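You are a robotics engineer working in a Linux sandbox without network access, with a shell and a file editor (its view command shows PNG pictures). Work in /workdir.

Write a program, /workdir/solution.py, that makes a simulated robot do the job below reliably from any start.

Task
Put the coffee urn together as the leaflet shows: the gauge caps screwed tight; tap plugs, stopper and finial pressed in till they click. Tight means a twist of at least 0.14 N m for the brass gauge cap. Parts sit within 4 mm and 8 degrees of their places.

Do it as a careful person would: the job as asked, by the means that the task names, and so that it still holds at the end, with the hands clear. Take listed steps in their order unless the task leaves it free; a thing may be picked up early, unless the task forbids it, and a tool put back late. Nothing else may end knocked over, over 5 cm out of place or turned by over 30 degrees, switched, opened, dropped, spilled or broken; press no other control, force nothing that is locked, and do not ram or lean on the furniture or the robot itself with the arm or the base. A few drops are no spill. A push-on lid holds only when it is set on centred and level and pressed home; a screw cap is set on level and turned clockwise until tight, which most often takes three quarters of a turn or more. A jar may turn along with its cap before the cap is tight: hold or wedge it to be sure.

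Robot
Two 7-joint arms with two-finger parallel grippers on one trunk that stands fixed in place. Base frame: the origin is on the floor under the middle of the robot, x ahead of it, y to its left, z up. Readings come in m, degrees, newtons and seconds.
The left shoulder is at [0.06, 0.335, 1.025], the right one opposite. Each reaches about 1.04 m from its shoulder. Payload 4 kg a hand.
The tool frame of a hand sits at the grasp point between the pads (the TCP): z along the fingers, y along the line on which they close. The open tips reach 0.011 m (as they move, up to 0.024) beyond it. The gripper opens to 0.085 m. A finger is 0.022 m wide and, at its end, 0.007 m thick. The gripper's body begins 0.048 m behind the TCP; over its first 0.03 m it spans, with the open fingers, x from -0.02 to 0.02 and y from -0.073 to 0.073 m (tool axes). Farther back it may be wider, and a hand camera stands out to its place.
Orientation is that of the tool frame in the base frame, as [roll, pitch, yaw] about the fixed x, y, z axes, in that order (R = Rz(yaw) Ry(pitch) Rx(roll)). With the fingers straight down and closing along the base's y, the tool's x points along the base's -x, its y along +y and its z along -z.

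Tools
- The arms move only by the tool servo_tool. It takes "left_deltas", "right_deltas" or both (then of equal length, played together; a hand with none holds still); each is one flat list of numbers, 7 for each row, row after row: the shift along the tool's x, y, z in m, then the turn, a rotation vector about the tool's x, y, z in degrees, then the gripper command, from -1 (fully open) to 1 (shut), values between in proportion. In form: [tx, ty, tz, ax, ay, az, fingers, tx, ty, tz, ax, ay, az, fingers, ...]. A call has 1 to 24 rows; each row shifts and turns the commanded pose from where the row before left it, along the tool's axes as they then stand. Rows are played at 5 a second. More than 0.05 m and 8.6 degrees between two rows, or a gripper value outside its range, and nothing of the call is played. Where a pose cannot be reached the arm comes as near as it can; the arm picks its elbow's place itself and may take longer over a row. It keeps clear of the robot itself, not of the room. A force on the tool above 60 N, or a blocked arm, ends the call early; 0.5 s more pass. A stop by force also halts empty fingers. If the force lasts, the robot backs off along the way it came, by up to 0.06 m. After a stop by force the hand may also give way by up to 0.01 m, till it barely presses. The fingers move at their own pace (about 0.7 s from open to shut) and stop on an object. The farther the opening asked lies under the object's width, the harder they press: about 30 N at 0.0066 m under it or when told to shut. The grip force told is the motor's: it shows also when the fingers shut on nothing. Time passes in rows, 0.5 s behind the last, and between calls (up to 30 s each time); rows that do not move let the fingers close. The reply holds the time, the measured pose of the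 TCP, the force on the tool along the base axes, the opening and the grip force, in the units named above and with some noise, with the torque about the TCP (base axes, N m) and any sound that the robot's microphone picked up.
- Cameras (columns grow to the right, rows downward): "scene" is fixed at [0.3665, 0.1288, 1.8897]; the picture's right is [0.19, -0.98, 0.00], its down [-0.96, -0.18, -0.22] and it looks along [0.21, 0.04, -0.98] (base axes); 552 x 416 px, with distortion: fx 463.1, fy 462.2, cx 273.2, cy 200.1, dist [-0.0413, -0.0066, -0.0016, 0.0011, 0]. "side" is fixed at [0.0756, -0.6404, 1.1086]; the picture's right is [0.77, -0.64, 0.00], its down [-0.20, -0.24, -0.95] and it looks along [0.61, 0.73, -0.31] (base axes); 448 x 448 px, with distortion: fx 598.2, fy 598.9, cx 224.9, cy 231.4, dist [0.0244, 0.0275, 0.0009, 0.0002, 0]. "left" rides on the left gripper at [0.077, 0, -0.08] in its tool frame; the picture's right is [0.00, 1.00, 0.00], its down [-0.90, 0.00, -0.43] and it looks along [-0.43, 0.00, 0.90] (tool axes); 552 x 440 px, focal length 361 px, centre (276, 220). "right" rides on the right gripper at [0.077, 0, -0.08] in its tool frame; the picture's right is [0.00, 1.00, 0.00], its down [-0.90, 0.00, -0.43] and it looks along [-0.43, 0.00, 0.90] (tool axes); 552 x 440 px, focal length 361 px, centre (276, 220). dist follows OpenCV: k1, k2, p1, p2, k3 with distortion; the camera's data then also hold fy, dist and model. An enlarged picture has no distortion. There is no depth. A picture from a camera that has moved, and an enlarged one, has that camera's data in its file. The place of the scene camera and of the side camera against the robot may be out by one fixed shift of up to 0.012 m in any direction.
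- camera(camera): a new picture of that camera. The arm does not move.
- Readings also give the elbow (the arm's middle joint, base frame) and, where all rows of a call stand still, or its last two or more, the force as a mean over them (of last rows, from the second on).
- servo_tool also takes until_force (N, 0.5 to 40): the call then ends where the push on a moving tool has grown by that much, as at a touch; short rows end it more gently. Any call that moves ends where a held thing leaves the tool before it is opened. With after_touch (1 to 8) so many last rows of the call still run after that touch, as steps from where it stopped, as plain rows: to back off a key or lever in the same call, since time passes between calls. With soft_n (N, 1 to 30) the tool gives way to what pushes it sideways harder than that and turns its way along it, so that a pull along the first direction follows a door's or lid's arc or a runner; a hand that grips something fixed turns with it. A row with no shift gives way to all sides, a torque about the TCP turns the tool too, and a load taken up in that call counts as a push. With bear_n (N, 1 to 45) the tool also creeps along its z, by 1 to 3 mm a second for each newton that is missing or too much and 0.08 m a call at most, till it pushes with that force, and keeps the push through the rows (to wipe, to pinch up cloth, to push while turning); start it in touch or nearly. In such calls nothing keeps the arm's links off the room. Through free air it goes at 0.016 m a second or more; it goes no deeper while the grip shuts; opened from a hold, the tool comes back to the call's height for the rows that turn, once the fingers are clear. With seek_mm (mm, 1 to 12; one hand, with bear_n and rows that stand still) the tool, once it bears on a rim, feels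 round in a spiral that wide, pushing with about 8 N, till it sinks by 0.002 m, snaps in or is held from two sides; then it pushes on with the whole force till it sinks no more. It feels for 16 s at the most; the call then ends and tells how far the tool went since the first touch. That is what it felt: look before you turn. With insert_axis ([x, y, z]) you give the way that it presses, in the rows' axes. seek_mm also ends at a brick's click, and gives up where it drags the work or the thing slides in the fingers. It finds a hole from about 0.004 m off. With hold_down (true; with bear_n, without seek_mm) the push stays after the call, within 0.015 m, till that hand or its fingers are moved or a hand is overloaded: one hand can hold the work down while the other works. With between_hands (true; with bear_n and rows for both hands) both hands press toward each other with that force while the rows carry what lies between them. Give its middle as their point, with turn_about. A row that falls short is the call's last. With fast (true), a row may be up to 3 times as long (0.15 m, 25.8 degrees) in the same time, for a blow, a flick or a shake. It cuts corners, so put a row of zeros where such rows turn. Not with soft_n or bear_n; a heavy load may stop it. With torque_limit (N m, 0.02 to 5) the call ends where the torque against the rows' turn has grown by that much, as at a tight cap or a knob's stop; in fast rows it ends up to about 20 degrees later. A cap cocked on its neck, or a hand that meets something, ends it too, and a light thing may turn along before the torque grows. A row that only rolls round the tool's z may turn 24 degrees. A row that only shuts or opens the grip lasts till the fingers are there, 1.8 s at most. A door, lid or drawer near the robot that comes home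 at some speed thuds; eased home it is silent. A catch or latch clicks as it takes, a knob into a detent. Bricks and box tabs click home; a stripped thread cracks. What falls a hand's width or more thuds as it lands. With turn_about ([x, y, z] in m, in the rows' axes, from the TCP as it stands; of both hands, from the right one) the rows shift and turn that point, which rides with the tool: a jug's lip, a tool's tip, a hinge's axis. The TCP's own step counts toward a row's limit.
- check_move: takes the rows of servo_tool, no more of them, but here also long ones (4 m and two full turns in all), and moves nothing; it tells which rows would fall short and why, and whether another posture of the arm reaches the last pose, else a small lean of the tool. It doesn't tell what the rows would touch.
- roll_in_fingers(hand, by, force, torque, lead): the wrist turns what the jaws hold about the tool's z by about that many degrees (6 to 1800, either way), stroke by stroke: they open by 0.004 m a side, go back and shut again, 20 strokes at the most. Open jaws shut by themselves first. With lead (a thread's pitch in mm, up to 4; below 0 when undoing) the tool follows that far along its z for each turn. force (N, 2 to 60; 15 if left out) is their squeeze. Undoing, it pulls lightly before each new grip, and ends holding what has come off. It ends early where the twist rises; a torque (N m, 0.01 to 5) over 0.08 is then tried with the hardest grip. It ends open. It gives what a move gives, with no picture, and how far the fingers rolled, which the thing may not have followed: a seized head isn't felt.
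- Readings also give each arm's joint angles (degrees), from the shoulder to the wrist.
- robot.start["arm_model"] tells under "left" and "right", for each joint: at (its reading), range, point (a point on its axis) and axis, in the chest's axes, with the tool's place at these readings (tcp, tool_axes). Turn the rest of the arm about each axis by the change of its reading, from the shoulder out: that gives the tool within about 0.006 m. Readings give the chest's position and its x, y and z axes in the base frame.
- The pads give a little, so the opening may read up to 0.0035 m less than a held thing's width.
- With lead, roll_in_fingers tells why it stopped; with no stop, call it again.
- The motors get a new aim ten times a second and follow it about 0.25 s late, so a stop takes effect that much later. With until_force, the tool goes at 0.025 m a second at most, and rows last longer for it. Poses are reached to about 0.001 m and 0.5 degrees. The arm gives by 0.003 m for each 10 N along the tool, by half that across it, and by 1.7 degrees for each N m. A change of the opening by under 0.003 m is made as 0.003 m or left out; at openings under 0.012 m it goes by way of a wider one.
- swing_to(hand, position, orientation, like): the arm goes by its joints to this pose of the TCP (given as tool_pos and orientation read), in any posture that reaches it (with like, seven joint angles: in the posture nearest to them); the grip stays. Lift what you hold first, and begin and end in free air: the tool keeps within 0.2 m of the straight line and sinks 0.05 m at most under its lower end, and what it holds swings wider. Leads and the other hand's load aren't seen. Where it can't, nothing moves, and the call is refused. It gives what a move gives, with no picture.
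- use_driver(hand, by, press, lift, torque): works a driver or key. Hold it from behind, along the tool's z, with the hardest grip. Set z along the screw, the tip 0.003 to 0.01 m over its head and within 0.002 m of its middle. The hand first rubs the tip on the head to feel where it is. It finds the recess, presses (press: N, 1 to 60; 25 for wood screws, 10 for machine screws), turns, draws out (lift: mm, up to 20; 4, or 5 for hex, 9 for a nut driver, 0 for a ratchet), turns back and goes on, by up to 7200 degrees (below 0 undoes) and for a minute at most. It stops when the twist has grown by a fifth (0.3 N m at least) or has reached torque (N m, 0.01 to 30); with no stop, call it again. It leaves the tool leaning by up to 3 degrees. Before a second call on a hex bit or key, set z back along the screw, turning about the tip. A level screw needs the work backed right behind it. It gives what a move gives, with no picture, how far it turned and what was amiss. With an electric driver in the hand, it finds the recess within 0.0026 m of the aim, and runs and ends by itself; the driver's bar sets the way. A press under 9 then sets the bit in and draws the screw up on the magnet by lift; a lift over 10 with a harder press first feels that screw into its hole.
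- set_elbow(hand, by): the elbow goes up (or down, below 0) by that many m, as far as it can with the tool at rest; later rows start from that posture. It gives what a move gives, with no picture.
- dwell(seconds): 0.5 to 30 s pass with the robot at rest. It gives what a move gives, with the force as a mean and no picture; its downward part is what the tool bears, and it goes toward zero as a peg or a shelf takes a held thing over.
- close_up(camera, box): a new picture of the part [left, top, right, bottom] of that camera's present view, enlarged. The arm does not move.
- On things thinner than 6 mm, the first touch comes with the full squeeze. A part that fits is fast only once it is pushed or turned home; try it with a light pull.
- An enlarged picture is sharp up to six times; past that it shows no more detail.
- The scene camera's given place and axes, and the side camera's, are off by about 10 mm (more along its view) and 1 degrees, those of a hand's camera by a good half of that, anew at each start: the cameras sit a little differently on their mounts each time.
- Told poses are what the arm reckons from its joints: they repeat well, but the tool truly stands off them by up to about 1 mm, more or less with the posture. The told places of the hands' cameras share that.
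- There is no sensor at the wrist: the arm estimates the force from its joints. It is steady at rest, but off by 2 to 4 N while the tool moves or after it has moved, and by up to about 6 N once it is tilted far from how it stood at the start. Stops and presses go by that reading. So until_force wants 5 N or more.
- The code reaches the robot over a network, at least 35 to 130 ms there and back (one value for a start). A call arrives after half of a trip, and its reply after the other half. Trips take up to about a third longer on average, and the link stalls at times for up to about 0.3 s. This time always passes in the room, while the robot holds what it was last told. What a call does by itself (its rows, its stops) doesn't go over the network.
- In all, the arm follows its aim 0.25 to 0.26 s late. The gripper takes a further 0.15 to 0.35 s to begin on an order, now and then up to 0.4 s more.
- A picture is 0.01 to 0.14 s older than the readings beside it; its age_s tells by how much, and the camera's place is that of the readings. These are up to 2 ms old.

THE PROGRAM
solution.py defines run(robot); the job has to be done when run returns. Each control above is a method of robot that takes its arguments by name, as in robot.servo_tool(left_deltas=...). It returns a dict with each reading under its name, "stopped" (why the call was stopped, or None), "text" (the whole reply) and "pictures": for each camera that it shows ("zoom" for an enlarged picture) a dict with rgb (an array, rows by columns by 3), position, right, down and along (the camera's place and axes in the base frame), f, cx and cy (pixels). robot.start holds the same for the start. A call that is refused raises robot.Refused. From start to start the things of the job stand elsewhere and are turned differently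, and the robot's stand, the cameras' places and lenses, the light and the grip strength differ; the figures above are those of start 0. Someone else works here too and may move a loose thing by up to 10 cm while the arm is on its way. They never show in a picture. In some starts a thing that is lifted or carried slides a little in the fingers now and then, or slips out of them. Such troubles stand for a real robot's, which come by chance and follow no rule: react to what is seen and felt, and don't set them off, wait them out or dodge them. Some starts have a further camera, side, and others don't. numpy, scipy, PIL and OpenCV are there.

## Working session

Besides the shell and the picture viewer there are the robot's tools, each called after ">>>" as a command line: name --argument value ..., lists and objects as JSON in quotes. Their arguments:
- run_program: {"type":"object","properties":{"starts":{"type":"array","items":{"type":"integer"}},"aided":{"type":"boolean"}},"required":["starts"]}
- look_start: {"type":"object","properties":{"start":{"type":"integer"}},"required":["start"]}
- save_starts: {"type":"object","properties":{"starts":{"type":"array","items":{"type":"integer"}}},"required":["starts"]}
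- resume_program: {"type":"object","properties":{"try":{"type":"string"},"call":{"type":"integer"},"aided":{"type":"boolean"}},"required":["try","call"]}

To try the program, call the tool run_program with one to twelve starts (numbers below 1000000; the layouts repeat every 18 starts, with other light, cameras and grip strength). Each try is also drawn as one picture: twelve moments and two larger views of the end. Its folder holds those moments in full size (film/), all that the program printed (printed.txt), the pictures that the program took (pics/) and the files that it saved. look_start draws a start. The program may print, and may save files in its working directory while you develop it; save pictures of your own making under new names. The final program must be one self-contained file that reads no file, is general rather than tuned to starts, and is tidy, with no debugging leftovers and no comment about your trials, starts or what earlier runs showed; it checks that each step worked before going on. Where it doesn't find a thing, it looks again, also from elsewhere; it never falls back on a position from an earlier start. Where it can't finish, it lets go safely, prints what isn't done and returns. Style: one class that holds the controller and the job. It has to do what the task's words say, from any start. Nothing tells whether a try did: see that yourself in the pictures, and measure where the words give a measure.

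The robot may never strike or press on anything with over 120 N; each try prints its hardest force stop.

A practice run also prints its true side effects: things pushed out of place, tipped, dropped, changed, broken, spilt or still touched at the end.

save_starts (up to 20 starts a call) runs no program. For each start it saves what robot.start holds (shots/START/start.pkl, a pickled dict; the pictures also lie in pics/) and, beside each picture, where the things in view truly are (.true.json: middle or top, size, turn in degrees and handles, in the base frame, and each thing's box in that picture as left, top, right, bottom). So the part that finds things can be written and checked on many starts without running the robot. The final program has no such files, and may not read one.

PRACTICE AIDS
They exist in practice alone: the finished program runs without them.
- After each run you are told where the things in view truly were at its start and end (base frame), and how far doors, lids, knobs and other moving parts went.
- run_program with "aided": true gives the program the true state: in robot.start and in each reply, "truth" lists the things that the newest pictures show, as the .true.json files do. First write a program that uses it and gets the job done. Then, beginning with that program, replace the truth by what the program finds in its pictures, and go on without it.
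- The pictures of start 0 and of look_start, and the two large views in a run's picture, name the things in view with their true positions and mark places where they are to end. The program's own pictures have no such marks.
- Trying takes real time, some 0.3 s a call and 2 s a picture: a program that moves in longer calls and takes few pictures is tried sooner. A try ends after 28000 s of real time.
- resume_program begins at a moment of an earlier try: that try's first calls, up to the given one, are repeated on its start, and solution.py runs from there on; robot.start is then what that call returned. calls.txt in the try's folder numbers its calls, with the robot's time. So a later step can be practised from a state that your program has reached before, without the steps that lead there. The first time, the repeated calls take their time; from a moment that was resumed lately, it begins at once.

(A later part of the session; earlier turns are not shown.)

```bash
cd /workdir; wc src/*.py; cat src/a_geometry.py src/b_models.py
```

```text
  219  1367 10142 src/a_geometry.py
  265  2208 14745 src/b_models.py
  332  2299 17707 src/c_vision.py
  514  3308 29567 src/d_robot.py
  479  2618 25364 src/e_job.py
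 1809 11800 97525 total
import functools
import itertools
import re
from types import SimpleNamespace

import cv2
import numpy as np
from scipy.optimize import least_squares
from scipy.spatial.transform import Rotation

UP = np.array([0.0, 0.0, 1.0])


# ---------------------------------------------------------------- poses (4 x 4 matrices, mm)

def pose_of(position=(0, 0, 0), rotation=None):
    pose = np.eye(4)
    pose[:3, 3] = position
    if rotation is not None:
        pose[:3, :3] = rotation
    return pose


def turned(degrees):
    """Rotation matrix of a rotation vector given in degrees."""
    return cv2.Rodrigues(np.radians(np.asarray(degrees, float)))[0]


def upright(x=0.0, y=0.0, z=0.0, yaw=0.0):
    return pose_of((x, y, z), turned(UP * yaw))


def nudged(pose, change, pivot=(0, 0, 0)):
    """The pose shifted and turned about a pivot, all six numbers along its own axes."""
    rotation = turned(change[3:])
    return pose @ pose_of(np.add(change[:3], pivot) - rotation @ pivot, rotation)


def shifted(pose, offset):
    return pose_of(offset) @ pose


def inverse(pose):
    return pose_of(-pose[:3, 3] @ pose[:3, :3], pose[:3, :3].T)


def apply(pose, points):
    return np.asarray(points, float) @ pose[:3, :3].T + pose[:3, 3]


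def yaw_of(pose):
    return np.degrees(np.arctan2(pose[1, 0], pose[0, 0]))


def lean_of(pose):
    return np.degrees(np.arccos(np.clip(pose[2, 2], -1, 1)))


def gap_between(a, b):
    """Distance (mm) and angle (degrees) from one pose to another."""
    turn = Rotation.from_matrix(a[:3, :3].T @ b[:3, :3])
    return np.linalg.norm(a[:3, 3] - b[:3, 3]), np.degrees(turn.magnitude())


def squares(points):
    """The rows and columns of the points in a map of the floor with 400 by 400 squares of 5 mm."""
    return tuple(np.clip(points[:, :2].T / 5 + [[50], [200]], 0, 399).astype(int))


def hand_axes(heading, tilt):
    """Fingers down and tilted toward the heading, with the camera on the far, upper side."""
    return turned(UP * heading) @ turned((0, -tilt, 0)) @ np.diag([1.0, -1.0, -1.0])


# ---------------------------------------------------------------- shapes

def shape(rings=(), bands=(), lines=(), sides=(), hull=(), tubes=(), boxes=(), colour=None, spots=()):
    """A thing in its own frame, with the origin under its middle and z up.

    Seen as edges: rings (z, radius[, x, y]), bands (rings that show only from the side), lines (from, to), and
    the outlines of round sides (z0, radius0, z1, radius1) and of a smooth body that spans the hull's points.
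    Solid: tubes (z0, z1, outer, inner[, x, y]) and boxes (x0, x1, y0, y1, z0, z1).
    The spots are points of its surface that show its colour.
    """
    def table(rows, width):
        return np.array([tuple(r) + (0,) * (width - len(r)) for r in rows], float).reshape(-1, width)
    bounds = [*boxes, *((x - r, x + r, y - r, y + r, z0, z1) for z0, z1, r, _, x, y in table(tubes, 6))]
    corners = [corner for box in bounds for corner in itertools.product(box[:2], box[2:4], box[4:])]
    return SimpleNamespace(rings=table(rings, 4), bands=table(bands, 4), lines=np.array(lines, float).reshape(-1, 2, 3),
                           sides=table(sides, 4), hull=table(hull, 3),
                           tubes=table(tubes, 6), boxes=table(boxes, 6), corners=table(corners, 3),
                           colour=colour, spots=table(spots, 3), warp=np.eye(4))


def altered(record, **changes):
    return SimpleNamespace(**{**vars(record), **changes})


def warped(form, warp):
    """How a shape looks once it is squeezed or turned (4 x 4) within its frame."""
    return altered(form, warp=warp, spots=apply(warp, form.spots))


def circle(z, radius, count=12):
    angles = np.arange(count) * 2 * np.pi / count
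    return [(radius * np.cos(a), radius * np.sin(a), z) for a in angles]


def frame(x0, x1, y0, y1, z):
    corners = [(x0, y0, z), (x1, y0, z), (x1, y1, z), (x0, y1, z)]
    return [(corners[i - 1], corners[i]) for i in range(4)]


def lathe(profile, bore=None, rings=(), **more):
    """A round thing from its profile of (z, radius) pairs; a bore is (z0, z1, radius)."""
    sides = [(*a, *b) for a, b in zip(profile, profile[1:]) if b[0] > a[0]]
    tubes = []
    for z0, r0, z1, r1 in sides:
        steps = np.linspace((z0, r0), (z1, r1), 2 + int(abs(r1 - r0) // 6))
        for (low, a), (high, b) in zip(steps, steps[1:]):
            hollow = bore is not None and bore[0] <= (low + high) / 2 <= bore[1]
            tubes.append((low, high, min(a, b), bore[2] if hollow else 0))
    mouths = [(z, bore[2]) for z in bore[:2]] if bore else []
    return shape(rings=[*profile, *mouths, *rings], sides=sides, tubes=tubes, **more)


def block(x, y, z0, z1):
    """The edges of a box that reaches x and y to either side."""
    return (frame(-x, x, -y, y, z0) + frame(-x, x, -y, y, z1)
            + [((a, b, z0), (a, b, z1)) for a in (-x, x) for b in (-y, y)])


def rounded(x, y, z0, z1, radius):
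    """Points on the rounded corners of a box that reaches x and y to either side."""
    ways = np.array([way for way in itertools.product((0, 1, 2), repeat=3) if 2 in way], float)
    corner = (x, y, (z1 - z0) / 2) + radius * (ways / np.linalg.norm(ways, axis=1, keepdims=True) - 1)
    return [point * signs + UP * (z0 + z1) / 2 for point in corner for signs in itertools.product((-1, 1), repeat=3)]


def edge_points(form, eye, spacing):
    """Points along the edges of a shape as seen from the eye, and the edges' directions."""
    points, directions, lines = [], [], list(form.lines)
    eye = apply(np.linalg.inv(form.warp), eye)
    for z, radius, x, y in [*form.rings, *(form.bands if np.hypot(*eye[:2]) > 0.3 * abs(eye[2]) else ())]:
        count = int(np.clip(2 * np.pi * radius / spacing, 16, 120))
        angles = (np.arange(count) + 0.5) * 2 * np.pi / count
        points.append(np.c_[x + radius * np.cos(angles), y + radius * np.sin(angles), np.full(count, z)])
        directions.append(np.c_[-np.sin(angles), np.cos(angles), np.zeros(count)])
    if len(form.hull):
        rays = (form.hull - eye) @ np.linalg.svd(eye[None])[2].T
        rim = cv2.convexHull((1000 * rays[:, 1:] / rays[:, :1]).astype(np.float32), returnPoints=False)[:, 0]
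        lines += zip(form.hull[rim], form.hull[np.roll(rim, 1)])
    for z0, r0, z1, r1 in form.sides:
        cosine = (r0 + (r1 - r0) * (eye[2] - z0) / (z1 - z0)) / max(np.hypot(*eye[:2]), 1e-6)
        if abs(cosine) < 0.95:
            for a in np.arctan2(eye[1], eye[0]) + np.array([-1, 1]) * np.arccos(cosine):
                lines.append(np.array([(r * np.cos(a), r * np.sin(a), z) for z, r in ((z0, r0), (z1, r1))]))
    for start, end in lines:
        length = np.linalg.norm(end - start)
        along = (end - start) / length
        sight = (eye - start) / np.linalg.norm(eye - start)
        count = int(np.clip(length * np.linalg.norm(np.cross(along, sight)) / spacing + 0.5, 0, 50))
        points.append(start + np.outer((np.arange(count) + 0.5) / max(count, 1), end - start))
        directions.append(np.tile(along, (count, 1)))
    return apply(form.warp, np.vstack(points)), np.vstack(directions) @ form.warp[:3, :3].T


def hidden(form, points, eye, margin):
    """Which points the shape's solids, grown by the margin, hide from the eye."""
    points = apply(np.linalg.inv(form.warp), points)
    rays = apply(np.linalg.inv(form.warp), eye) - points
    rays = np.where(np.abs(rays) < 1e-9, 1e-9, rays)
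    result = np.zeros(len(points), bool)
    for z0, z1, outer, inner, x, y in form.tubes:
        ends = (np.array([[z0 - margin], [z1 + margin]]) - points[:, 2]) / rays[:, 2]
        first, last = np.maximum(ends.min(0), 0), np.minimum(ends.max(0), 1)
        flat, way = points[:, :2] - (x, y), rays[:, :2]
        nearest = np.clip(-(flat * way).sum(1) / (way * way).sum(1), first, last)
        radii = np.linalg.norm(flat + np.array([first, nearest, last])[..., None] * way, axis=2)
        result |= (first < last) & (radii[1] < outer + margin) & (radii.max(0) > (inner - margin) * (inner > 0))
    for box in form.boxes:
        ends = (np.array([box[0::2] - margin, box[1::2] + margin])[:, None] - points) / rays
        result |= np.maximum(ends.min(0).max(1), 0) < np.minimum(ends.max(0).min(1), 1)
    return result


def skin(form, spacing):
    """Points all over the surface of the shape's solids."""
    def spread(low, high):
        return np.linspace(low, high, 2 + int((high - low) // spacing))
    points = []
    for z0, z1, outer, _, x, y in form.tubes:
        points += [np.add(circle(z, outer, 8 + int(6 * outer // spacing)), (x, y, 0)) for z in spread(z0, z1)]
    for box in form.boxes:
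        cells = np.stack(np.meshgrid(*(spread(*box[k:k + 2]) for k in (0, 2, 4))), -1).reshape(-1, 3)
        points.append(cells[((cells == box[0::2]) | (cells == box[1::2])).any(1)])
    return np.vstack(points)


def gaps_to(form, points, within):
    """For each of the shape's solids its distance from the nearest point, below zero where one lies inside."""
    points = points[((points > form.corners.min(0) - within) & (points < form.corners.max(0) + within)).all(1)]
    if len(points) == 0:
        return []
    beyond = [np.maximum(box[0::2] - points, points - box[1::2]) for box in form.boxes]
    for z0, z1, outer, inner, x, y in form.tubes:
        radii = np.hypot(points[:, 0] - x, points[:, 1] - y)
        beyond.append(np.c_[np.maximum(radii - outer, inner - radii if inner else -outer),
                            np.maximum(z0 - points[:, 2], points[:, 2] - z1)])
    return [(np.linalg.norm(np.maximum(b, 0), axis=1) + np.minimum(b.max(1), 0)).min() for b in beyond]


def between(start, end, step, turn_step=8.0):
    """Poses in even steps along the straight way from start to end, the start left out."""
    turn = Rotation.from_matrix(start[:3, :3].T @ end[:3, :3]).as_rotvec(degrees=True)
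    shift = end[:3, 3] - start[:3, 3]
    count = int(max(np.linalg.norm(shift) / step, np.linalg.norm(turn) / turn_step)) + 1
    return [pose_of(start[:3, 3] + share * shift, start[:3, :3] @ turned(share * turn))
            for share in np.arange(1, count + 1) / count]


EDGE_CONTRAST = 0.035
EDGE_NOISE = 0.5

# Ranges of log(red / green), log(green / blue) and log(brightness), all against the table's white.
COLOURS = {
    'brass': ((0.08, 0.36), (0.35, 9), (-1.6, 9)), 'wood': ((0.08, 0.36), (0.2, 1.0), (-1.2, 9)),
    'orange': ((0.36, 1.0), (0.5, 9), (-1.4, 9)), 'red': ((0.85, 9), (-0.5, 1.0), (-1.4, 9)),
    'blue': ((-9, -0.1), (-9, -0.3), (-1.4, 9)), 'black': ((-9, 9), (-9, 9), (-9, -1.2)),
    'grey': ((-0.12, 0.12), (-0.2, 0.12), (-3, 9)), 'greenish': ((-0.4, -0.025), (-0.1, 0.4), (-1.4, 9)),
    'green': ((-0.4, -0.06), (-0.1, 0.4), (-1.4, 9))}


def tip_of(width):
    """How far the finger tips reach beyond the TCP at this opening."""
    return 24.3 - 57.15 + np.sqrt(57.15 ** 2 - (width / 2 - 6.2) ** 2)


def strip_border(width, inset):
    """Points round the light strip on each finger's side, so far inside its border."""
    border = [(y, z) for y in (1.8 + inset, 7.1 - inset) for z in range(-35, -14, 4)]
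    border += [(y, inset - 37.25) for y in (3, 4, 5, 6)]
    return np.array([(10.5, side * (width / 2 + y), tip_of(width) + z) for y, z in border for side in (-1, 1)])


def gripper_shape(width):
    """The fingers with their links, and the whole hand with its camera and wrist, in the tool frame."""
    tip, half = tip_of(width), width / 2
    finger = [(-10.8, 10.8, half, half + 7, tip - 37.5, tip), (-9, 9, half, half + 13, tip - 37.5, tip - 6),
              (-14, 14, half + 8, half + 20, tip - 42, tip - 28), (-14, 14, half + 3, half + 31, tip - 58, tip - 40),
              (-19, 19, 0, 62 + 0.13 * width, -100, -62), (-19, 19, half + 3, 48 + 0.25 * width, -66, tip - 56)]
    fingers = finger + [(x0, x1, -y1, -y0, z0, z1) for x0, x1, y0, y1, z0, z1 in finger]
    body = [(-20, 20, -38, 38, -100, -48), (-55, 38, -38, 38, -145, -83), (38, 99, -24, 24, -125, -83),
            (-46, 80, -46, 46, -180, -140), (-48, 48, -48, 48, -350, -180)]
    strip = [((y, -37), (y, -7)) for y in (1.8, 7.1)] + [((2, z), (6.5, z)) for z in (-37.25, -2.55)]
    lines = [[(10.5, side * (half + y), tip + z) for y, z in line] for line in strip for side in (-1, 1)]
    return shape(lines=lines, boxes=fingers), shape(boxes=fingers + body)


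GAUGES = [(-94, 40), (-94, -40)]
TAPS = [(-150, 40), (-150, -40)]
FILLER = (0, -99)

URN = shape(
    rings=[(198, 76.4), (198, 73.2), (196.5, 71.55), (190, 57.8), (187.7, 55.7)]
    + [(*ring, *at) for at in GAUGES for ring in ((195, 9.6), (195, 7.9), (193.6, 6.6), (116, 10.6), (116, 8.65))]
    + [(*ring, *at) for at in TAPS for ring in ((108, 12.2), (108, 7.65), (106.6, 6.56))]
    + [(*ring, *FILLER) for ring in ((186, 15), (186, 12.27), (184.6, 11.15))],
    lines=[((-190, -70, z), (-190, 70, z)) for z in (0,)]
    + [((-188, y, z), (-110, y, z)) for y in (-76.6, 76.6) for z in (0, 12)],
    tubes=[(0, 190, 75, 58), (190, 198, 76.4, 73.2), (151, 186, 15, 12.3, *FILLER)]
    + [(*tube, *at) for at in GAUGES for tube in ((183, 195, 9.6, 7.9), (167, 183, 11.6, 6.7), (92, 116, 10.6, 8.7))]
    + [(*tube, *at) for at in TAPS for tube in ((80, 108, 12.2, 7.7), (67, 80, 5, 0))],
    boxes=[(-190, -60, -76.6, 76.6, 0, 4), (-190, -109, 71.5, 76.6, 0, 12), (-190, -109, -76.6, -71.5, 0, 12),
           (-113, -109, -76.6, 76.6, 0, 12), (-140, -60, 34, 46, 88, 100), (-140, -60, -46, -34, 88, 100)])


def plug_shape(colour):
    return lathe([(0, 6), (18, 6), (18, 8.5), (22, 8.5)], hull=rounded(5.2, 17.6, 22.7, 41.6, 1.9),
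                 boxes=[(-4.6, 4.6, -17, 17, 23.3, 41.2)], colour=colour,
                 spots=[(x, y, z) for y in (-12, -4, 4, 12) for x, z in ((0, 42), (-5.2, 33), (5.2, 33))])


SHAPES = {
    'urn': URN,
    'rack': shape(lines=block(22.5, 100, 0, 25), boxes=[(-22.5, 22.5, -100, 100, 0, 25)], colour='wood',
                  spots=[(x, y, 25) for x in (-15, 15) for y in range(-90, 91, 20)]),
    'tray': shape(lines=block(70, 36, 0, 20) + frame(-67, 67, -33, 33, 20) + frame(-67, 67, -33, 33, 3),
                  boxes=[(-70, 70, -36, 36, 0, 3), (-70, 70, -36, -33, 0, 20), (-70, 70, 33, 36, 0, 20),
                         (-70, -67, -36, 36, 0, 20), (67, 70, -36, 36, 0, 20)],
                  colour='grey', spots=[(x, y, 3) for y in (-20, 0, 20) for x in (-50, -25, 0, 25, 50)]),
    'grid': shape(lines=block(32, 66, 0, 10), boxes=[(-32, 32, -66, 66, 0, 10), (-12, 12, -3, 3, 10, 28)],
                  colour='black', spots=[(x, y, 10) for x in (-29, 0, 29) for y in range(-63, 64, 21)]),
    'blue plug': plug_shape('blue'),
    'red plug': plug_shape('red'),
    'glass': lathe([(0.5, 5.9), (104, 5.9)], bands=[(z, 6.4) for z in (22, 37.5, 53, 68, 83)],
                   colour='greenish', spots=circle(105, 4.5, 8) + circle(95, 6, 6)),
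    'seal': lathe([(0, 9.35), (9, 9.35)], bore=(0, 8.3, 6.5), colour='orange',
                  spots=circle(9, 8) + circle(4.5, 9.4)),
    'cap': lathe([(0, 13.75), (26.3, 13.7), (28, 12.3)], bore=(0, 26, 10.3), colour='brass',
                 spots=circle(28, 8) + circle(14, 14) + circle(0, 12)),
    'stopper': lathe([(0, 10.2), (12, 10.4), (12, 15), (25, 15), (28, 12)], colour='black',
                     spots=circle(28, 8) + circle(19, 15) + circle(0, 6)),
    'pot': lathe([(0, 54), (100, 54), (100, 63), (103, 63), (103, 54), (120, 54)], bore=(3, 118.6, 50.5),
                 colour='grey', spots=circle(103, 59) + circle(3, 30)),
    'basket': lathe([(0, 46.8), (45, 47), (45, 55.85), (48, 55.85), (48, 47), (61, 47)], bore=(38, 59.8, 43.9),
                    rings=[(38, 36.7)], colour='brass', spots=circle(48, 53) + circle(25, 47)),
    'spreader': lathe([(0, 41.55), (2, 41.55), (2, 3.3), (7, 3.3), (7, 9), (23, 9), (25.5, 7)], colour='black',
                      spots=circle(25.5, 4, 6) + circle(16, 9, 6)),
    'lid': lathe([(0.5, 70), (35.8, 70), (52, 52), (62, 12.3), (78, 12.3), (80, 10.5), (80, 4), (90, 4)],
                 colour='black', spots=circle(80, 8, 6) + circle(70, 12.3, 6)),
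    'finial': shape(rings=[(0, 9), (0, 4.5), (13, 9)], sides=[(0, 9, 13, 9)],
                    hull=[p for ring in ((13, 9), (19, 12.2), (26, 11.5), (33.8, 6), (37, 0)) for p in circle(*ring, 20)],
                    tubes=[(0, 17, 9, 0), (17, 25, 11.3, 0), (18.5, 20, 12.1, 0), (25, 31, 7.5, 0), (31, 36, 2, 0)],
                    colour='brass', spots=circle(29, 9) + circle(7, 9.1)),
}
FALLEN_SHAPES = {**SHAPES, 'glass': altered(SHAPES['glass'], colour='green', spots=np.array(
    [spot for z in range(12, 100, 16) for spot in circle(z, 5.9, 7)]))}
COUNTS = {kind: 2 if kind in ('glass', 'seal', 'cap') else 1 for kind in SHAPES}
RACK_FEET = {'glass': 5, 'blue plug': 7, 'red plug': 7}
RACK_HOLES = {75: 'glass', 28: 'glass', -22: 'blue plug', -78: 'red plug'}
OBLONG = ('rack', 'tray', 'grid', 'blue plug', 'red plug')
WIDE = ('tray', 'grid', 'pot', 'basket', 'spreader', 'lid')
REVERSIBLE = ('glass', 'seal')
FLAT = ('tray', 'grid', 'spreader', 'lid')

# The angles from upright at which a part that has fallen over can come to rest.
LEANS = {'blue plug': (102,), 'red plug': (102,), 'glass': (90,), 'seal': (90,), 'cap': (90, 180),
         'stopper': (66, 90, 180), 'pot': (85,), 'basket': (79,), 'finial': (80,)}


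def handling(width, low, back, tilts, entry, spots=((0, 0),), spare=(13, 7), lift=25, slide=0, short=0,
             clicks=False, squeeze=0):
    """How a part is held and put in, in its own frame.

    The fingers close along its y on a spot of this width; the pads' lowest corner is at the height
    low, so far back from the spot. The hand's tilts and spare openings are listed best first. The
    part comes free after the lift, and meets its seat's guides at the entry height; where there is
    no room above the seat, it slides in from so far in front.
    """
    return SimpleNamespace(**locals())


HANDLING = {
    'tray': handling(3, 8, 10, (8, 0), 8, spots=((0, -34.5), (0, 34.5)), spare=(20, 12), slide=64, short=4.5),
    'grid': handling(6, 12, 2, (50,), 16, spare=(18, 12), slide=64),
    'blue plug': handling(36, 24, 3, (45,), 18, spare=(7,), lift=35, clicks=True),
    'red plug': handling(36, 24, 3, (45,), 18, spare=(7,), lift=35, clicks=True),
    'glass': handling(12, 94, 1.5, (35, 25, 45), 92, lift=35),
    'seal': handling(18.7, 1, 2, (22, 30, 40), 13, squeeze=13),
    'cap': handling(27.6, 12, 4, (25, 35, 45), 16),
    'stopper': handling(29.6, 13.5, 3, (30, 40, 20), 12, clicks=True),
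    'pot': handling(5, 105, 6, (30, 40, 20), 104, spots=((0, 52.2), (0, -52.2)), spare=(17,)),
    'basket': handling(3.5, 50, 4, (30, 40, 20), 45, spots=((0, 45.5), (0, -45.5)), spare=(17,)),
    'spreader': handling(18, 9, 5, (20, 30), 23),
    'lid': handling(24.6, 64, 2, (35, 45, 25), 38),
    'finial': handling(24.5, 10, 2, (35, 45, 25, 55), 11, clicks=True),
}

# Where a small part may be held just to move it: the height, the width there, and the turn of the line of closing.
ACROSS, SIDEWAYS, ENDWAYS = (0, 0, 0), (0, 0, 90), (90, 0, 0)
PLUG_HOLDS = [(23, 36, ACROSS), (34, 11.2, SIDEWAYS), (6, 12, ACROSS), (21, 42, ENDWAYS)]
PASSING_HOLDS = {
    'blue plug': PLUG_HOLDS, 'red plug': PLUG_HOLDS, 'glass': [(height, 12, ACROSS) for height in (52, 78, 26)],
    'seal': [(4.5, 18.7, ACROSS), (4.5, 9, ENDWAYS)], 'cap': [(14, 27.6, ACROSS), (14, 28, ENDWAYS)],
    'stopper': [(18, 29.6, ACROSS), (14, 28, ENDWAYS)], 'finial': [(19, 24.5, ACROSS), (18.5, 37, ENDWAYS)]}

# The leaflet's steps in their order: the part, what it goes on, and its seat there.
LEAFLET = [
    ('tray', 'urn', upright(-150, 0, 4, -90)), ('grid', 'tray', upright(0, 0, 4, 90)),
    ('blue plug', 'urn', upright(*TAPS[0], 90)), ('red plug', 'urn', upright(*TAPS[1], 90)),
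    *((kind, 'urn', upright(*at, z)) for kind, z in (('glass', 103), ('seal', 195), ('cap', 190)) for at in GAUGES),
    ('stopper', 'urn', upright(*FILLER, 174)), ('pot', 'urn', upright(z=90)), ('basket', 'urn', upright(z=165)),
    ('spreader', 'basket', upright(z=38)), ('lid', 'urn', upright(z=190)), ('finial', 'lid', upright(z=80)),
]
TRIES_ASIDE = [(0, 0, 0), (0, 0, 0), (-2, 0, 0), (2, 0, 0), (0, 2, 0), (0, -2, 0)]
CAP_TRAVEL = 4
CAP_LEAST_TURN = 500
CAP_PITCH = 1.5
CAP_TORQUE = 0.28

TABLE = SimpleNamespace(x=(490, 960), y=(-350, 680), z=720)
MIDDLE = 110
SHOULDERS = {'left': np.array([60, 335, 1025]), 'right': np.array([60, -335, 1025])}
SIDES = {'left': 1, 'right': -1}
EASY_POSTURE = [0, 20, 0, 100, 0, 50, 0]
FREE_HEIGHT = 1120

# Viewpoints over a hand's half of the table: x, distance from the middle, height, heading and tilt.
VIEWPOINTS = [(600, 275, 490, 0, 30), (620, 0, 500, 0, 30), (760, 260, 460, 0, 25), (660, 400, 440, -60, 40),
              (520, 250, 440, 0, 25), (780, 60, 480, -10, 32)]

# The loose things in the order of the search, and the likeness from which each is taken as found.
SURE = {'grid': 0.6, 'basket': 0.5, 'pot': 0.42, 'lid': 0.38, 'spreader': 0.42, 'tray': 0.38, 'rack': 0.38, 'blue plug': 0.33,
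        'red plug': 0.33, 'glass': 0.17, 'stopper': 0.45, 'cap': 0.4, 'finial': 0.5, 'seal': 0.45}
SURE_FALLEN = 0.3
RIVALS = {'cap': [('finial', -0.15)], 'finial': [('cap', 0.15)]}


@functools.lru_cache(maxsize=None)
def hand_skin(width):
    return skin(gripper_shape(width)[1], 6)


@functools.lru_cache(maxsize=None)
def skin_of(kind):
    return skin(SHAPES[kind], 5)


@functools.lru_cache(maxsize=None)
def middle_of(kind):
    return UP * skin_of(kind)[:, 2].max() / 2


@functools.lru_cache(maxsize=None)
def radius_of(kind):
    return np.linalg.norm(skin_of(kind) - middle_of(kind), axis=1).max()


def search_step(kind):
    """The step (mm) of a first search for a part that may lie in any way."""
    return 2.8 if kind == 'glass' else np.clip(radius_of(kind) / 9, 2.2, 4.5)


def orientations(kind):
    """Rotations that cover the ways in which a part may lie, near enough to one another for a first search."""
    apart = np.degrees(2.4 * search_step(kind) / radius_of(kind))
    most, tilt = (30, 15) if kind in FLAT else (90 if kind in REVERSIBLE else 180, apart)
    for lean in np.linspace(0, most, int(np.ceil(most / tilt)) + 1):
        for heading in np.linspace(0, 2 * np.pi, 1 + int(360 * np.sin(np.radians(lean)) / tilt), endpoint=False):
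            for spin in np.arange(0, 180, apart) if kind in OBLONG else [0]:
                yield turned((lean * np.cos(heading), lean * np.sin(heading), 0)) @ turned(UP * spin)


@functools.lru_cache(maxsize=None)
def rests(kind):
    """The leans and poses in which a part rests on a level floor, with its middle over the origin."""
    found = []
    for lean, spin in itertools.product((0, *LEANS.get(kind, ())), (0, 180)):
        rotation = turned((0, lean, 0)) @ turned(UP * spin)
        position = -rotation[0] @ middle_of(kind), 0, -(skin_of(kind) @ rotation[2]).min()
        found.append((lean, pose_of(position, rotation)))
    return found


def swing_of(kind, pose):
    """The turn about the vertical (degrees) that moves a part's ends by a millimetre; zero if no turn shows."""
    if kind not in OBLONG and abs(pose[2, 2]) > 0.95:
        return 0.0
    return np.degrees(1 / np.hypot(*pose[:2, :3] @ (skin_of(kind) - middle_of(kind)).T).max())


def flipped(kind, pose):
    return nudged(pose, (0, 0, 0, 0, 180, 0), middle_of(kind))


def spins(kind, pose):
    """The poses in which a part looks the same as in this one."""
    poses = [pose]
    if kind in REVERSIBLE and lean_of(pose) > 45:
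        poses.append(flipped(kind, pose))
    return [pose @ upright(yaw=yaw) for pose in poses for yaw in range(0, 360, 180 if kind in OBLONG else 15)]


def grips(kind, final):
    """Ways to hold a part, with the tool's pose in the part's frame; only the final ones can put it in its seat."""
    how = HANDLING[kind]

    def grip(cost, axes, spot, on_pad, width=how.width):
        pose = pose_of(spot - axes @ np.add(on_pad, UP * tip_of(width)), axes)
        return SimpleNamespace(cost=cost, pose=pose, width=width, squeeze=how.squeeze * (width == how.width))

    for rank, tilt in enumerate(how.tilts):
        for x, y in how.spots:
            yield grip(1.5 * rank, hand_axes(0, tilt), (x - how.back, y, how.low), (-11, 0, 0))
    for cost, depth in () if kind in WIDE else ((40, 7), (43, 4.3), (46, 1.5)):
        if final:
            for tilt in (90, 75):
                yield grip(cost + (90 - tilt) / 5, hand_axes(0, tilt), UP * (how.low + 11), -UP * depth)
        else:
            for rank, (height, width, turn) in enumerate(PASSING_HOLDS[kind]):
                for axes in (turned(turn) @ hand_axes(0, tilt) for tilt in range(-180, 180, 15)):
                    lean = min((lean for lean, rest in rests(kind) if rest[2, :3] @ axes[:, 2] < -0.4), default=np.inf)
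                    yield grip(cost + 6 * rank + lean / 2, axes, UP * height, -UP * depth, width)
```

```bash
cd /workdir; cat src/c_vision.py
```

```text
# ---------------------------------------------------------------- finding shapes in pictures

def developed(rgb, white):
    """A picture's tones for finding edges, and its hues. The fourth tone is the faint green by which glass shows."""
    logs = np.log((cv2.GaussianBlur(rgb.astype(np.float32), (0, 0), 0.7) + 6) / (white + 6))
    hues = np.dstack([logs[..., 0] - logs[..., 1], logs[..., 1] - logs[..., 2], logs.max(2)])
    green = np.clip(-0.03 - hues[..., 0], 0, 0.08) * np.clip(hues[..., 2] + 1.4, 0, 1)
    tone = np.dstack([np.sqrt(rgb / 255 + 0.01), 2 * green]).astype(np.float32)
    return dict(rgb=rgb, hues=hues, tone=tone, smooth=cv2.GaussianBlur(tone, (0, 0), 0.7), fields={})


def eye_of(view):
    return apply(view.tool, view.mount[:3, 3])


def pixels(view, pose, points):
    seen = apply(inverse(view.tool @ view.mount) @ pose, points)
    return view.centre + view.f * seen[..., :2] / np.maximum(seen[..., 2:], 1.0)


def pixel_size(view, pose):
    """Millimetres for a pixel at the place of the pose."""
    return max(apply(inverse(view.tool @ view.mount), pose[:3, 3])[2], 60.0) / view.f


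def sample(image, places):
    """The image at places (..., ..., 2); zero outside it."""
    return cv2.remap(image, (places - 0.5).astype(np.float32), None, cv2.INTER_LINEAR)


def screened(points, eye, others, margin):
    """Which points any of the others, given as (shape, pose) and grown by the margin, hide from the eye."""
    result = np.zeros(len(points), bool)
    for form, pose in others:
        result |= hidden(form, apply(inverse(pose), points), apply(inverse(pose), eye), margin)
    return result


def in_sight(view, form, pose, points, others):
    """Which points of the shape show in the picture; others are (shape, pose) that may hide them."""
    places = pixels(view, pose, points)
    framed = ((places > 4) & (places < np.array(view.tone.shape[1::-1]) - 4)).all(1)
    screens = [(form, pose), (view.gripper, view.tool), *others]
    return framed & ~screened(apply(pose, points), eye_of(view), screens, -0.4)


def outline(view, form, pose, spacing, others=()):
    """The edge points of the shape that show in the picture, and their normals there."""
    eye = apply(inverse(pose), eye_of(view))
    points, directions = edge_points(form, eye, spacing)
    seen = in_sight(view, form, pose, points, others)
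    points, directions = points[seen], directions[seen]
    along = pixels(view, pose, points + 0.1 * directions) - pixels(view, pose, points)
    along /= np.linalg.norm(along, axis=1, keepdims=True) + 1e-12
    return points, along[:, ::-1] * (1, -1)


def edge_field(view, step):
    """Edge direction (as a doubled angle) times a saturating strength, for a search in steps of so many pixels."""
    step = round(max(step, 0.7) * 2) / 2
    if step not in view.fields:
        sigma = max(0.7, step / 3)
        tone = cv2.GaussianBlur(view.tone, (0, 0), sigma)
        gx, gy = (cv2.Sobel(tone, cv2.CV_32F, dx, 1 - dx, scale=(sigma + 0.5) / 8) for dx in (1, 0))
        xx, yy, xy = ((a * b).sum(2) for a, b in ((gx, gx), (gy, gy), (gx, gy)))
        field = np.dstack([xx - yy, 2 * xy]) / (xx + yy + EDGE_CONTRAST ** 2)[..., None]
        view.fields[step] = cv2.GaussianBlur(field, (0, 0), step / 2.5)
    return view.fields[step]


def match(view, form, pose, shifts, step, others=()):
    """How well the picture's edges agree with the shape at the pose, for each shift along its axes."""
    scale = pixel_size(view, pose)
    points, normals = outline(view, form, pose, max(2 * step, 4 * scale), others)
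    if len(points) < 12:
        return np.zeros(len(shifts))
    doubled = np.c_[normals[:, 0] ** 2 - normals[:, 1] ** 2, 2 * normals[:, 0] * normals[:, 1]]
    found = sample(edge_field(view, step / scale), pixels(view, pose, points + shifts[:, None]))
    return np.einsum('snk,nk->s', found, doubled) / len(points)


def colour_mask(view, colour):
    """One where the picture shows the colour, zero elsewhere."""
    if colour not in view.fields:
        low, high = np.array(COLOURS[colour]).T
        view.fields[colour] = ((view.hues > low) & (view.hues < high)).all(2).astype(np.float32)
    return view.fields[colour]


def tint(view, form, pose, shifts, others=()):
    """The share of the shape's spots that show its colour, for each shift along its axes."""
    spots = form.spots[in_sight(view, form, pose, form.spots, others)]
    if len(spots) == 0:
        return np.ones(len(shifts))
    return sample(colour_mask(view, form.colour), pixels(view, pose, spots + shifts[:, None])).mean(1)


def agreement(view, form, pose, shifts, step, others=()):
    """How well edges and colours together bear out the shape, for each shift along its axes."""
    return match(view, form, pose, shifts, step, others) * (1 + tint(view, form, pose, shifts, others))


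def grid(reach, step):
    """Shifts up to the reach along each of three axes."""
    axes = [np.arange(-(r // step), r // step + 1) * step for r in reach]
    return np.stack(np.meshgrid(*axes), -1).reshape(-1, 3).astype(float)


def scan(view, form, anchors, shifts, step, others=(), peaks=1):
    """The likeliest poses of the shape around each anchor (shifts along the base's axes), the best first."""
    found = []
    for anchor in anchors:
        own = shifts @ anchor[:3, :3]
        share = tint(view, form, anchor, own, others)
        own, share = own[share > 0.4], share[share > 0.4]
        scores = match(view, form, anchor, own, step, others) * share if len(own) else share
        for _ in range(peaks):
            if scores.max(initial=0) > 0:
                best = own[scores.argmax()]
                found.append((scores.max(), anchor @ pose_of(best)))
                scores[np.linalg.norm(own - best, axis=1) < 15] = 0
    return sorted(found, key=lambda item: -item[0])


def home_in(view, form, pose, reach, step, turn=(0, 0, 0), others=(), pivot=(0, 0, 0)):
    """The best pose within a reach along the shape's axes and a turn either way, in ever finer steps."""
    reach, turn = np.array(reach, float), np.array(turn, float)
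    size = np.linalg.norm(edge_points(form, UP * 1000, 6)[0] - pivot, axis=1).max()
    while True:
        shifts, turn_step = grid(reach, step), np.degrees(1.5 * step / size)
        count = int(np.linalg.norm(turn) / turn_step + 0.5)
        trials = [nudged(pose, np.r_[0, 0, 0, turn * k / max(count, 1)], pivot) for k in range(-count, count + 1)]
        scores = np.array([agreement(view, form, trial, shifts, step, others) for trial in trials])
        best, shift = np.unravel_index(scores.argmax(), scores.shape)
        pose = trials[best] @ pose_of(shifts[shift])
        if step < 1.5 * pixel_size(view, pose) or step < 0.7:
            return pose
        turn *= min(1, turn_step / (np.linalg.norm(turn) + 1e-9))
        reach, step = np.minimum(reach, 1.01 * step), step / 2


def likeness(view, form, pose, others=()):
    """From 0 to 1: how well the picture's edges and colours bear out the shape at this pose."""
    here = np.zeros((1, 3))
    edges = match(view, form, pose, here, max(1.5 * pixel_size(view, pose), 0.6), others)[0]
    return edges * min(1.0, 0.1 + 1.3 * tint(view, form, pose, here, others)[0])


def share_in_sight(view, form, pose, others=()):
    """The share of the shape's edges that neither the picture's border nor another thing hides."""
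    eye = apply(inverse(pose), eye_of(view))
    points = edge_points(form, eye, 4)[0]
    return in_sight(view, form, pose, points, others).sum() / max((~hidden(form, points, eye, -0.4)).sum(), 1)


def nearest_edges(view, form, pose, reach, others=()):
    """For each edge point of the shape, the clearest edge of the picture within reach (mm) across it."""
    scale = pixel_size(view, pose)
    points, normals = outline(view, form, pose, 4 * scale, others)
    if len(points) == 0:
        return SimpleNamespace(points=points, normals=normals, places=normals, scale=scale)
    places = pixels(view, pose, points)
    width = max(1.5, reach / scale)
    offsets = np.arange(-width - 1, width + 1.01, 0.5)
    across = places[:, None] + offsets[:, None] * normals[:, None]
    along = (normals[:, ::-1] * (1, -1))[:, None]
    profile = sum(sample(view.smooth, across + k * along) for k in (-1.5, 0, 1.5)) / 3
    slope, offsets = np.linalg.norm(profile[:, 2:] - profile[:, :-2], axis=2), offsets[1:-1]
    before, here, after = slope[:, :-2], slope[:, 1:-1], slope[:, 2:]
    merit = np.where((here >= before) & (here > after), here, 0) * np.exp(-(offsets[1:-1] / width) ** 2)
    best = np.arange(len(points)), merit.argmax(1)
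    bend = before[best] - 2 * here[best] + after[best] - 1e-9
    offset = offsets[1:-1][best[1]] + np.clip(0.25 * (before[best] - after[best]) / bend, -0.25, 0.25)
    clear = merit.max(1) > 0.6 * EDGE_CONTRAST
    return SimpleNamespace(points=points[clear], normals=normals[clear], scale=scale,
                           places=(places + offset[:, None] * normals)[clear])


def misfit(view, pose, edges):
    """Millimetres by which each edge point lies beside its edge in the picture."""
    return ((pixels(view, pose, edges.points) - edges.places) * edges.normals).sum(1) * edges.scale


def robust_step(residuals, values, spreads, tolerance):
    """One outlier-proof least-squares step; each value is drawn toward zero by its spread."""
    start = residuals(values)
    free = np.flatnonzero(spreads)
    slopes = np.array([residuals(values + 0.01 * np.eye(len(values))[k]) - start for k in free]).T / 0.01
    prior = 1 / np.asarray(spreads, float)[free] ** 2
    change = np.zeros(len(free))
    for _ in range(8):
        weights = 1 / (1 + ((start + slopes @ change) / tolerance) ** 2) ** 2 / EDGE_NOISE ** 2
        change = -np.linalg.solve((slopes.T * weights) @ slopes + np.diag(prior),
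                                  slopes.T @ (weights * start) + prior * values[free])
    values = values.copy()
    values[free] += change
    return values


def refine(views, form, pose, spreads, others=(), pivot=(0, 0, 0), reaches=(1.0, 0.7, 0.5)):
    """The pose fitted to the edges in the pictures; the spreads tell how freely it may shift and turn."""
    def misfits(change):
        return np.concatenate([misfit(view, nudged(pose, change, pivot), own) for view, own in zip(views, edges)])

    change = np.zeros(6)
    for reach in reaches:
        edges = [nearest_edges(view, form, nudged(pose, change, pivot), reach, others) for view in views]
        if sum(len(own.points) for own in edges) < 8:
            return pose
        change = robust_step(misfits, change, spreads, max(reach, 1.5 * edges[0].scale) / 2)
    return nudged(pose, change, pivot)


def find_fingers(view, width):
    """The pose in which the fingers appear, by their light strips."""
    light, pose, sight = view.smooth[..., :3].mean(2), view.tool, view.mount[:3, 2]

    def contrast(trial, shifts, inset):
        inside, outside = (sample(light, pixels(view, trial, strip_border(width, way) + shifts[:, None]))
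                           for way in (inset, -inset))
        return np.clip(inside - outside, -0.1, 0.1).mean(1)

    for reach, step, inset, turns in ((22, 1.5, 1.8, [0]), (4, 0.5, 1.0, np.arange(-2, 2.1, 0.5)),
                                      (1.5, 0.25, 0.4, np.arange(-0.6, 0.7, 0.2))):
        shifts = grid((reach,) * 3, step)
        trials = [nudged(pose, np.r_[0, 0, 0, sight * turn]) for turn in turns]
        scores = np.array([contrast(trial, shifts, inset) for trial in trials])
        best, shift = np.unravel_index(scores.argmax(), scores.shape)
        pose = trials[best] @ pose_of(shifts[shift])
    return refine([altered(view, gripper=shape())], view.gripper, pose, [3, 3, 3, 1, 1, 1], reaches=(0.7, 0.5, 0.4))


def fit_in_fingers(view, form, known, others, wide):
    """The pose of a held part that may have slid since it was known, and its likeness."""
    spot = apply(inverse(known) @ view.tool, (0, 0, 12))
    sight = spot - apply(inverse(known) @ view.tool, view.mount[:3, 3])
    sight /= np.linalg.norm(sight)
    across = np.cross(sight, (0, 1, 0))
    if wide:
        sway = 2.0 if abs(spot[1]) > 20 else 0.3
        spreads = [2, 0.4, 2, sway, 1.5, sway]
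        starts = [home_in(view, form, known, (6, 0, 7.5), 1.5, (0, 0, 0), others, spot),
                  home_in(view, form, known, (4, 0, 4), 2, (3.5 * sway, 0, 0), others, spot)]
    else:
        spreads = [2, 0.4, 2, 0.3, 0.4, 0]
        shifts = np.outer(np.arange(-7, 7.1, 0.5), across)
        starts = [known @ pose_of(shifts[agreement(view, form, known, shifts, 1, others).argmax()])]
    fits = [refine([view], form, pose, spreads, others, spot) for pose in (known, *starts)]
    qualities = [likeness(view, form, pose, others) - 0.04 * (pose is not fits[0]) for pose in fits]
    pose = fits[np.argmax(qualities)]
    if not wide:  # A small part's size in the picture tells too little of its distance.
        pose = pose @ pose_of(sight * (sight @ (apply(inverse(pose) @ known, spot) - spot)))
    return pose, max(qualities)


def triangulate(first, second, form, pose, depths, others=()):
    """The pose as fitted in the first view, moved along the line of sight to where the second bears it out best."""
    sight = pose[:3, 3] - eye_of(first)
    trials = [shifted(pose, sight / sight[2] * depth) for depth in depths]
    fits = [refine([second], form, trial, [0.4, 0.4, 0.1, 0, 0, 0], others, reaches=(0.5,)) for trial in trials]
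    qualities = [likeness(second, form, fit, others) for fit in fits]
    return trials[np.argmax(qualities)], max(qualities)


def grid_sits(view, tray, pose, others):
    """Whether the black grid shows at this pose, with the tray's bright rim uncovered on all four sides of it."""
    black, shifts = colour_mask(view, 'black'), grid((2, 2, 0), 0.5)[:, None]
    covered = [sample(black, pixels(view, tray, np.linspace(*side, 16)[4:-4] + shifts)).mean(1).min()
               for side in frame(-68.5, 68.5, -34.5, 34.5, 20)]
    print('   rims', covered, tint(view, SHAPES['grid'], pose, np.zeros((1, 3)), others)[0])  #DEV
    return max(covered) < 0.6 and tint(view, SHAPES['grid'], pose, np.zeros((1, 3)), others)[0] > 0.7


def plausibility(views, kind, pose, shifts, step, floor):
    """The views' agreement with a part for each shift along its axes, less where it would sink into the floor."""
    sunk = floor - 2 - apply(pose, skin_of(kind))[:, 2].min() - shifts @ pose[2, :3]
    return sum(agreement(view, FALLEN_SHAPES[kind], pose, shifts, step) for view in views) - 0.04 * np.maximum(sunk, 0)


def climb(views, kind, pose, floor):
    """A part's pose, shifted and turned freely in ever finer steps for as long as the views bear it out better."""
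    axes = np.eye(3)[:3 if kind in OBLONG else 2]
    step, swing = search_step(kind), np.degrees(1 / radius_of(kind))
    for _ in range(25):
        shifts, turns = grid((step,) * 3, step), np.r_[[(0, 0, 0)], axes, -axes] * step * swing
        trials = [nudged(pose, np.r_[0, 0, 0, turn], middle_of(kind)) for turn in turns]
        scores = np.array([plausibility(views, kind, trial, shifts, 1.5 * step, floor) for trial in trials])
        best, shift = np.unravel_index(scores.argmax(), scores.shape)
        if scores.max() > scores[0, len(shifts) // 2] + 0.005:
            pose = trials[best] @ pose_of(shifts[shift])
        elif step < 1:
            break
        else:
            step /= 2
    spreads = np.r_[1, 1, 1, swing * axes.sum(0)]
    return refine(views, SHAPES[kind], pose, spreads, pivot=middle_of(kind))


def fit_freely(views, kind, guesses, floor):
    """The pose that two views bear out best, from scored guesses that lack the depth in the first."""
    fits = []
    for score, pose in guesses:
        sight = middle_of(kind) - apply(inverse(pose), eye_of(views[0]))
        shifts = np.outer(np.arange(-1, 1, 0.03) * (radius_of(kind) + 15), sight / np.linalg.norm(sight))
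        scores = plausibility(views[1:], kind, pose, shifts, search_step(kind), floor) / 2
        fits.append((score + scores.max(), pose @ pose_of(shifts[scores.argmax()])))
    poses = [climb(views, kind, pose, floor) for _, pose in sorted(fits, key=lambda fit: -fit[0])[:8]]
    return max(poses, key=lambda pose: plausibility(views, kind, pose, np.zeros((1, 3)), 1, floor)[0])


def calibrate(views, urn_poses, finger_poses=()):
    """The camera's true seat on the hand and the urn's pose, from how urn and fingers appeared in each view."""
    urn_marks = np.array(circle(198, 75, 4) + [(*at, z) for at in GAUGES for z in (116, 195)]
                         + [(*at, 108) for at in TAPS] + [(*FILLER, 186)])
    finger_marks = np.array([(10, y, z) for y in (-46, 46) for z in (-15, 8)])
    first = upright(*urn_poses[0][:3, 3], yaw_of(urn_poses[0]))
    spreads = np.array([7, 7, 7, 0.8, 0.8, 0.8, 30, 30, 30, 0.1, 0.1, 10])

    def errors(view, mount, pose, appeared, marks):
        change = pixels(altered(view, mount=mount), pose, marks) - pixels(view, appeared, marks)
        return change.ravel() * pixel_size(view, appeared @ pose_of(marks.mean(0)))

    def residuals(values):
        mount, urn = nudged(views[0].mount, values[:6]), nudged(first, values[6:])
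        return np.concatenate([errors(view, mount, urn, pose, urn_marks) for view, pose in zip(views, urn_poses)]
                              + [4 * errors(view, mount, view.tool, pose, finger_marks) for view, pose in finger_poses]
                              + [0.5 * values / spreads])

    fit = least_squares(residuals, np.zeros(12), loss='soft_l1', f_scale=1.0)
    return nudged(views[0].mount, fit.x[:6]), nudged(first, fit.x[6:]), np.sqrt(np.mean(fit.fun[:-12] ** 2))
```

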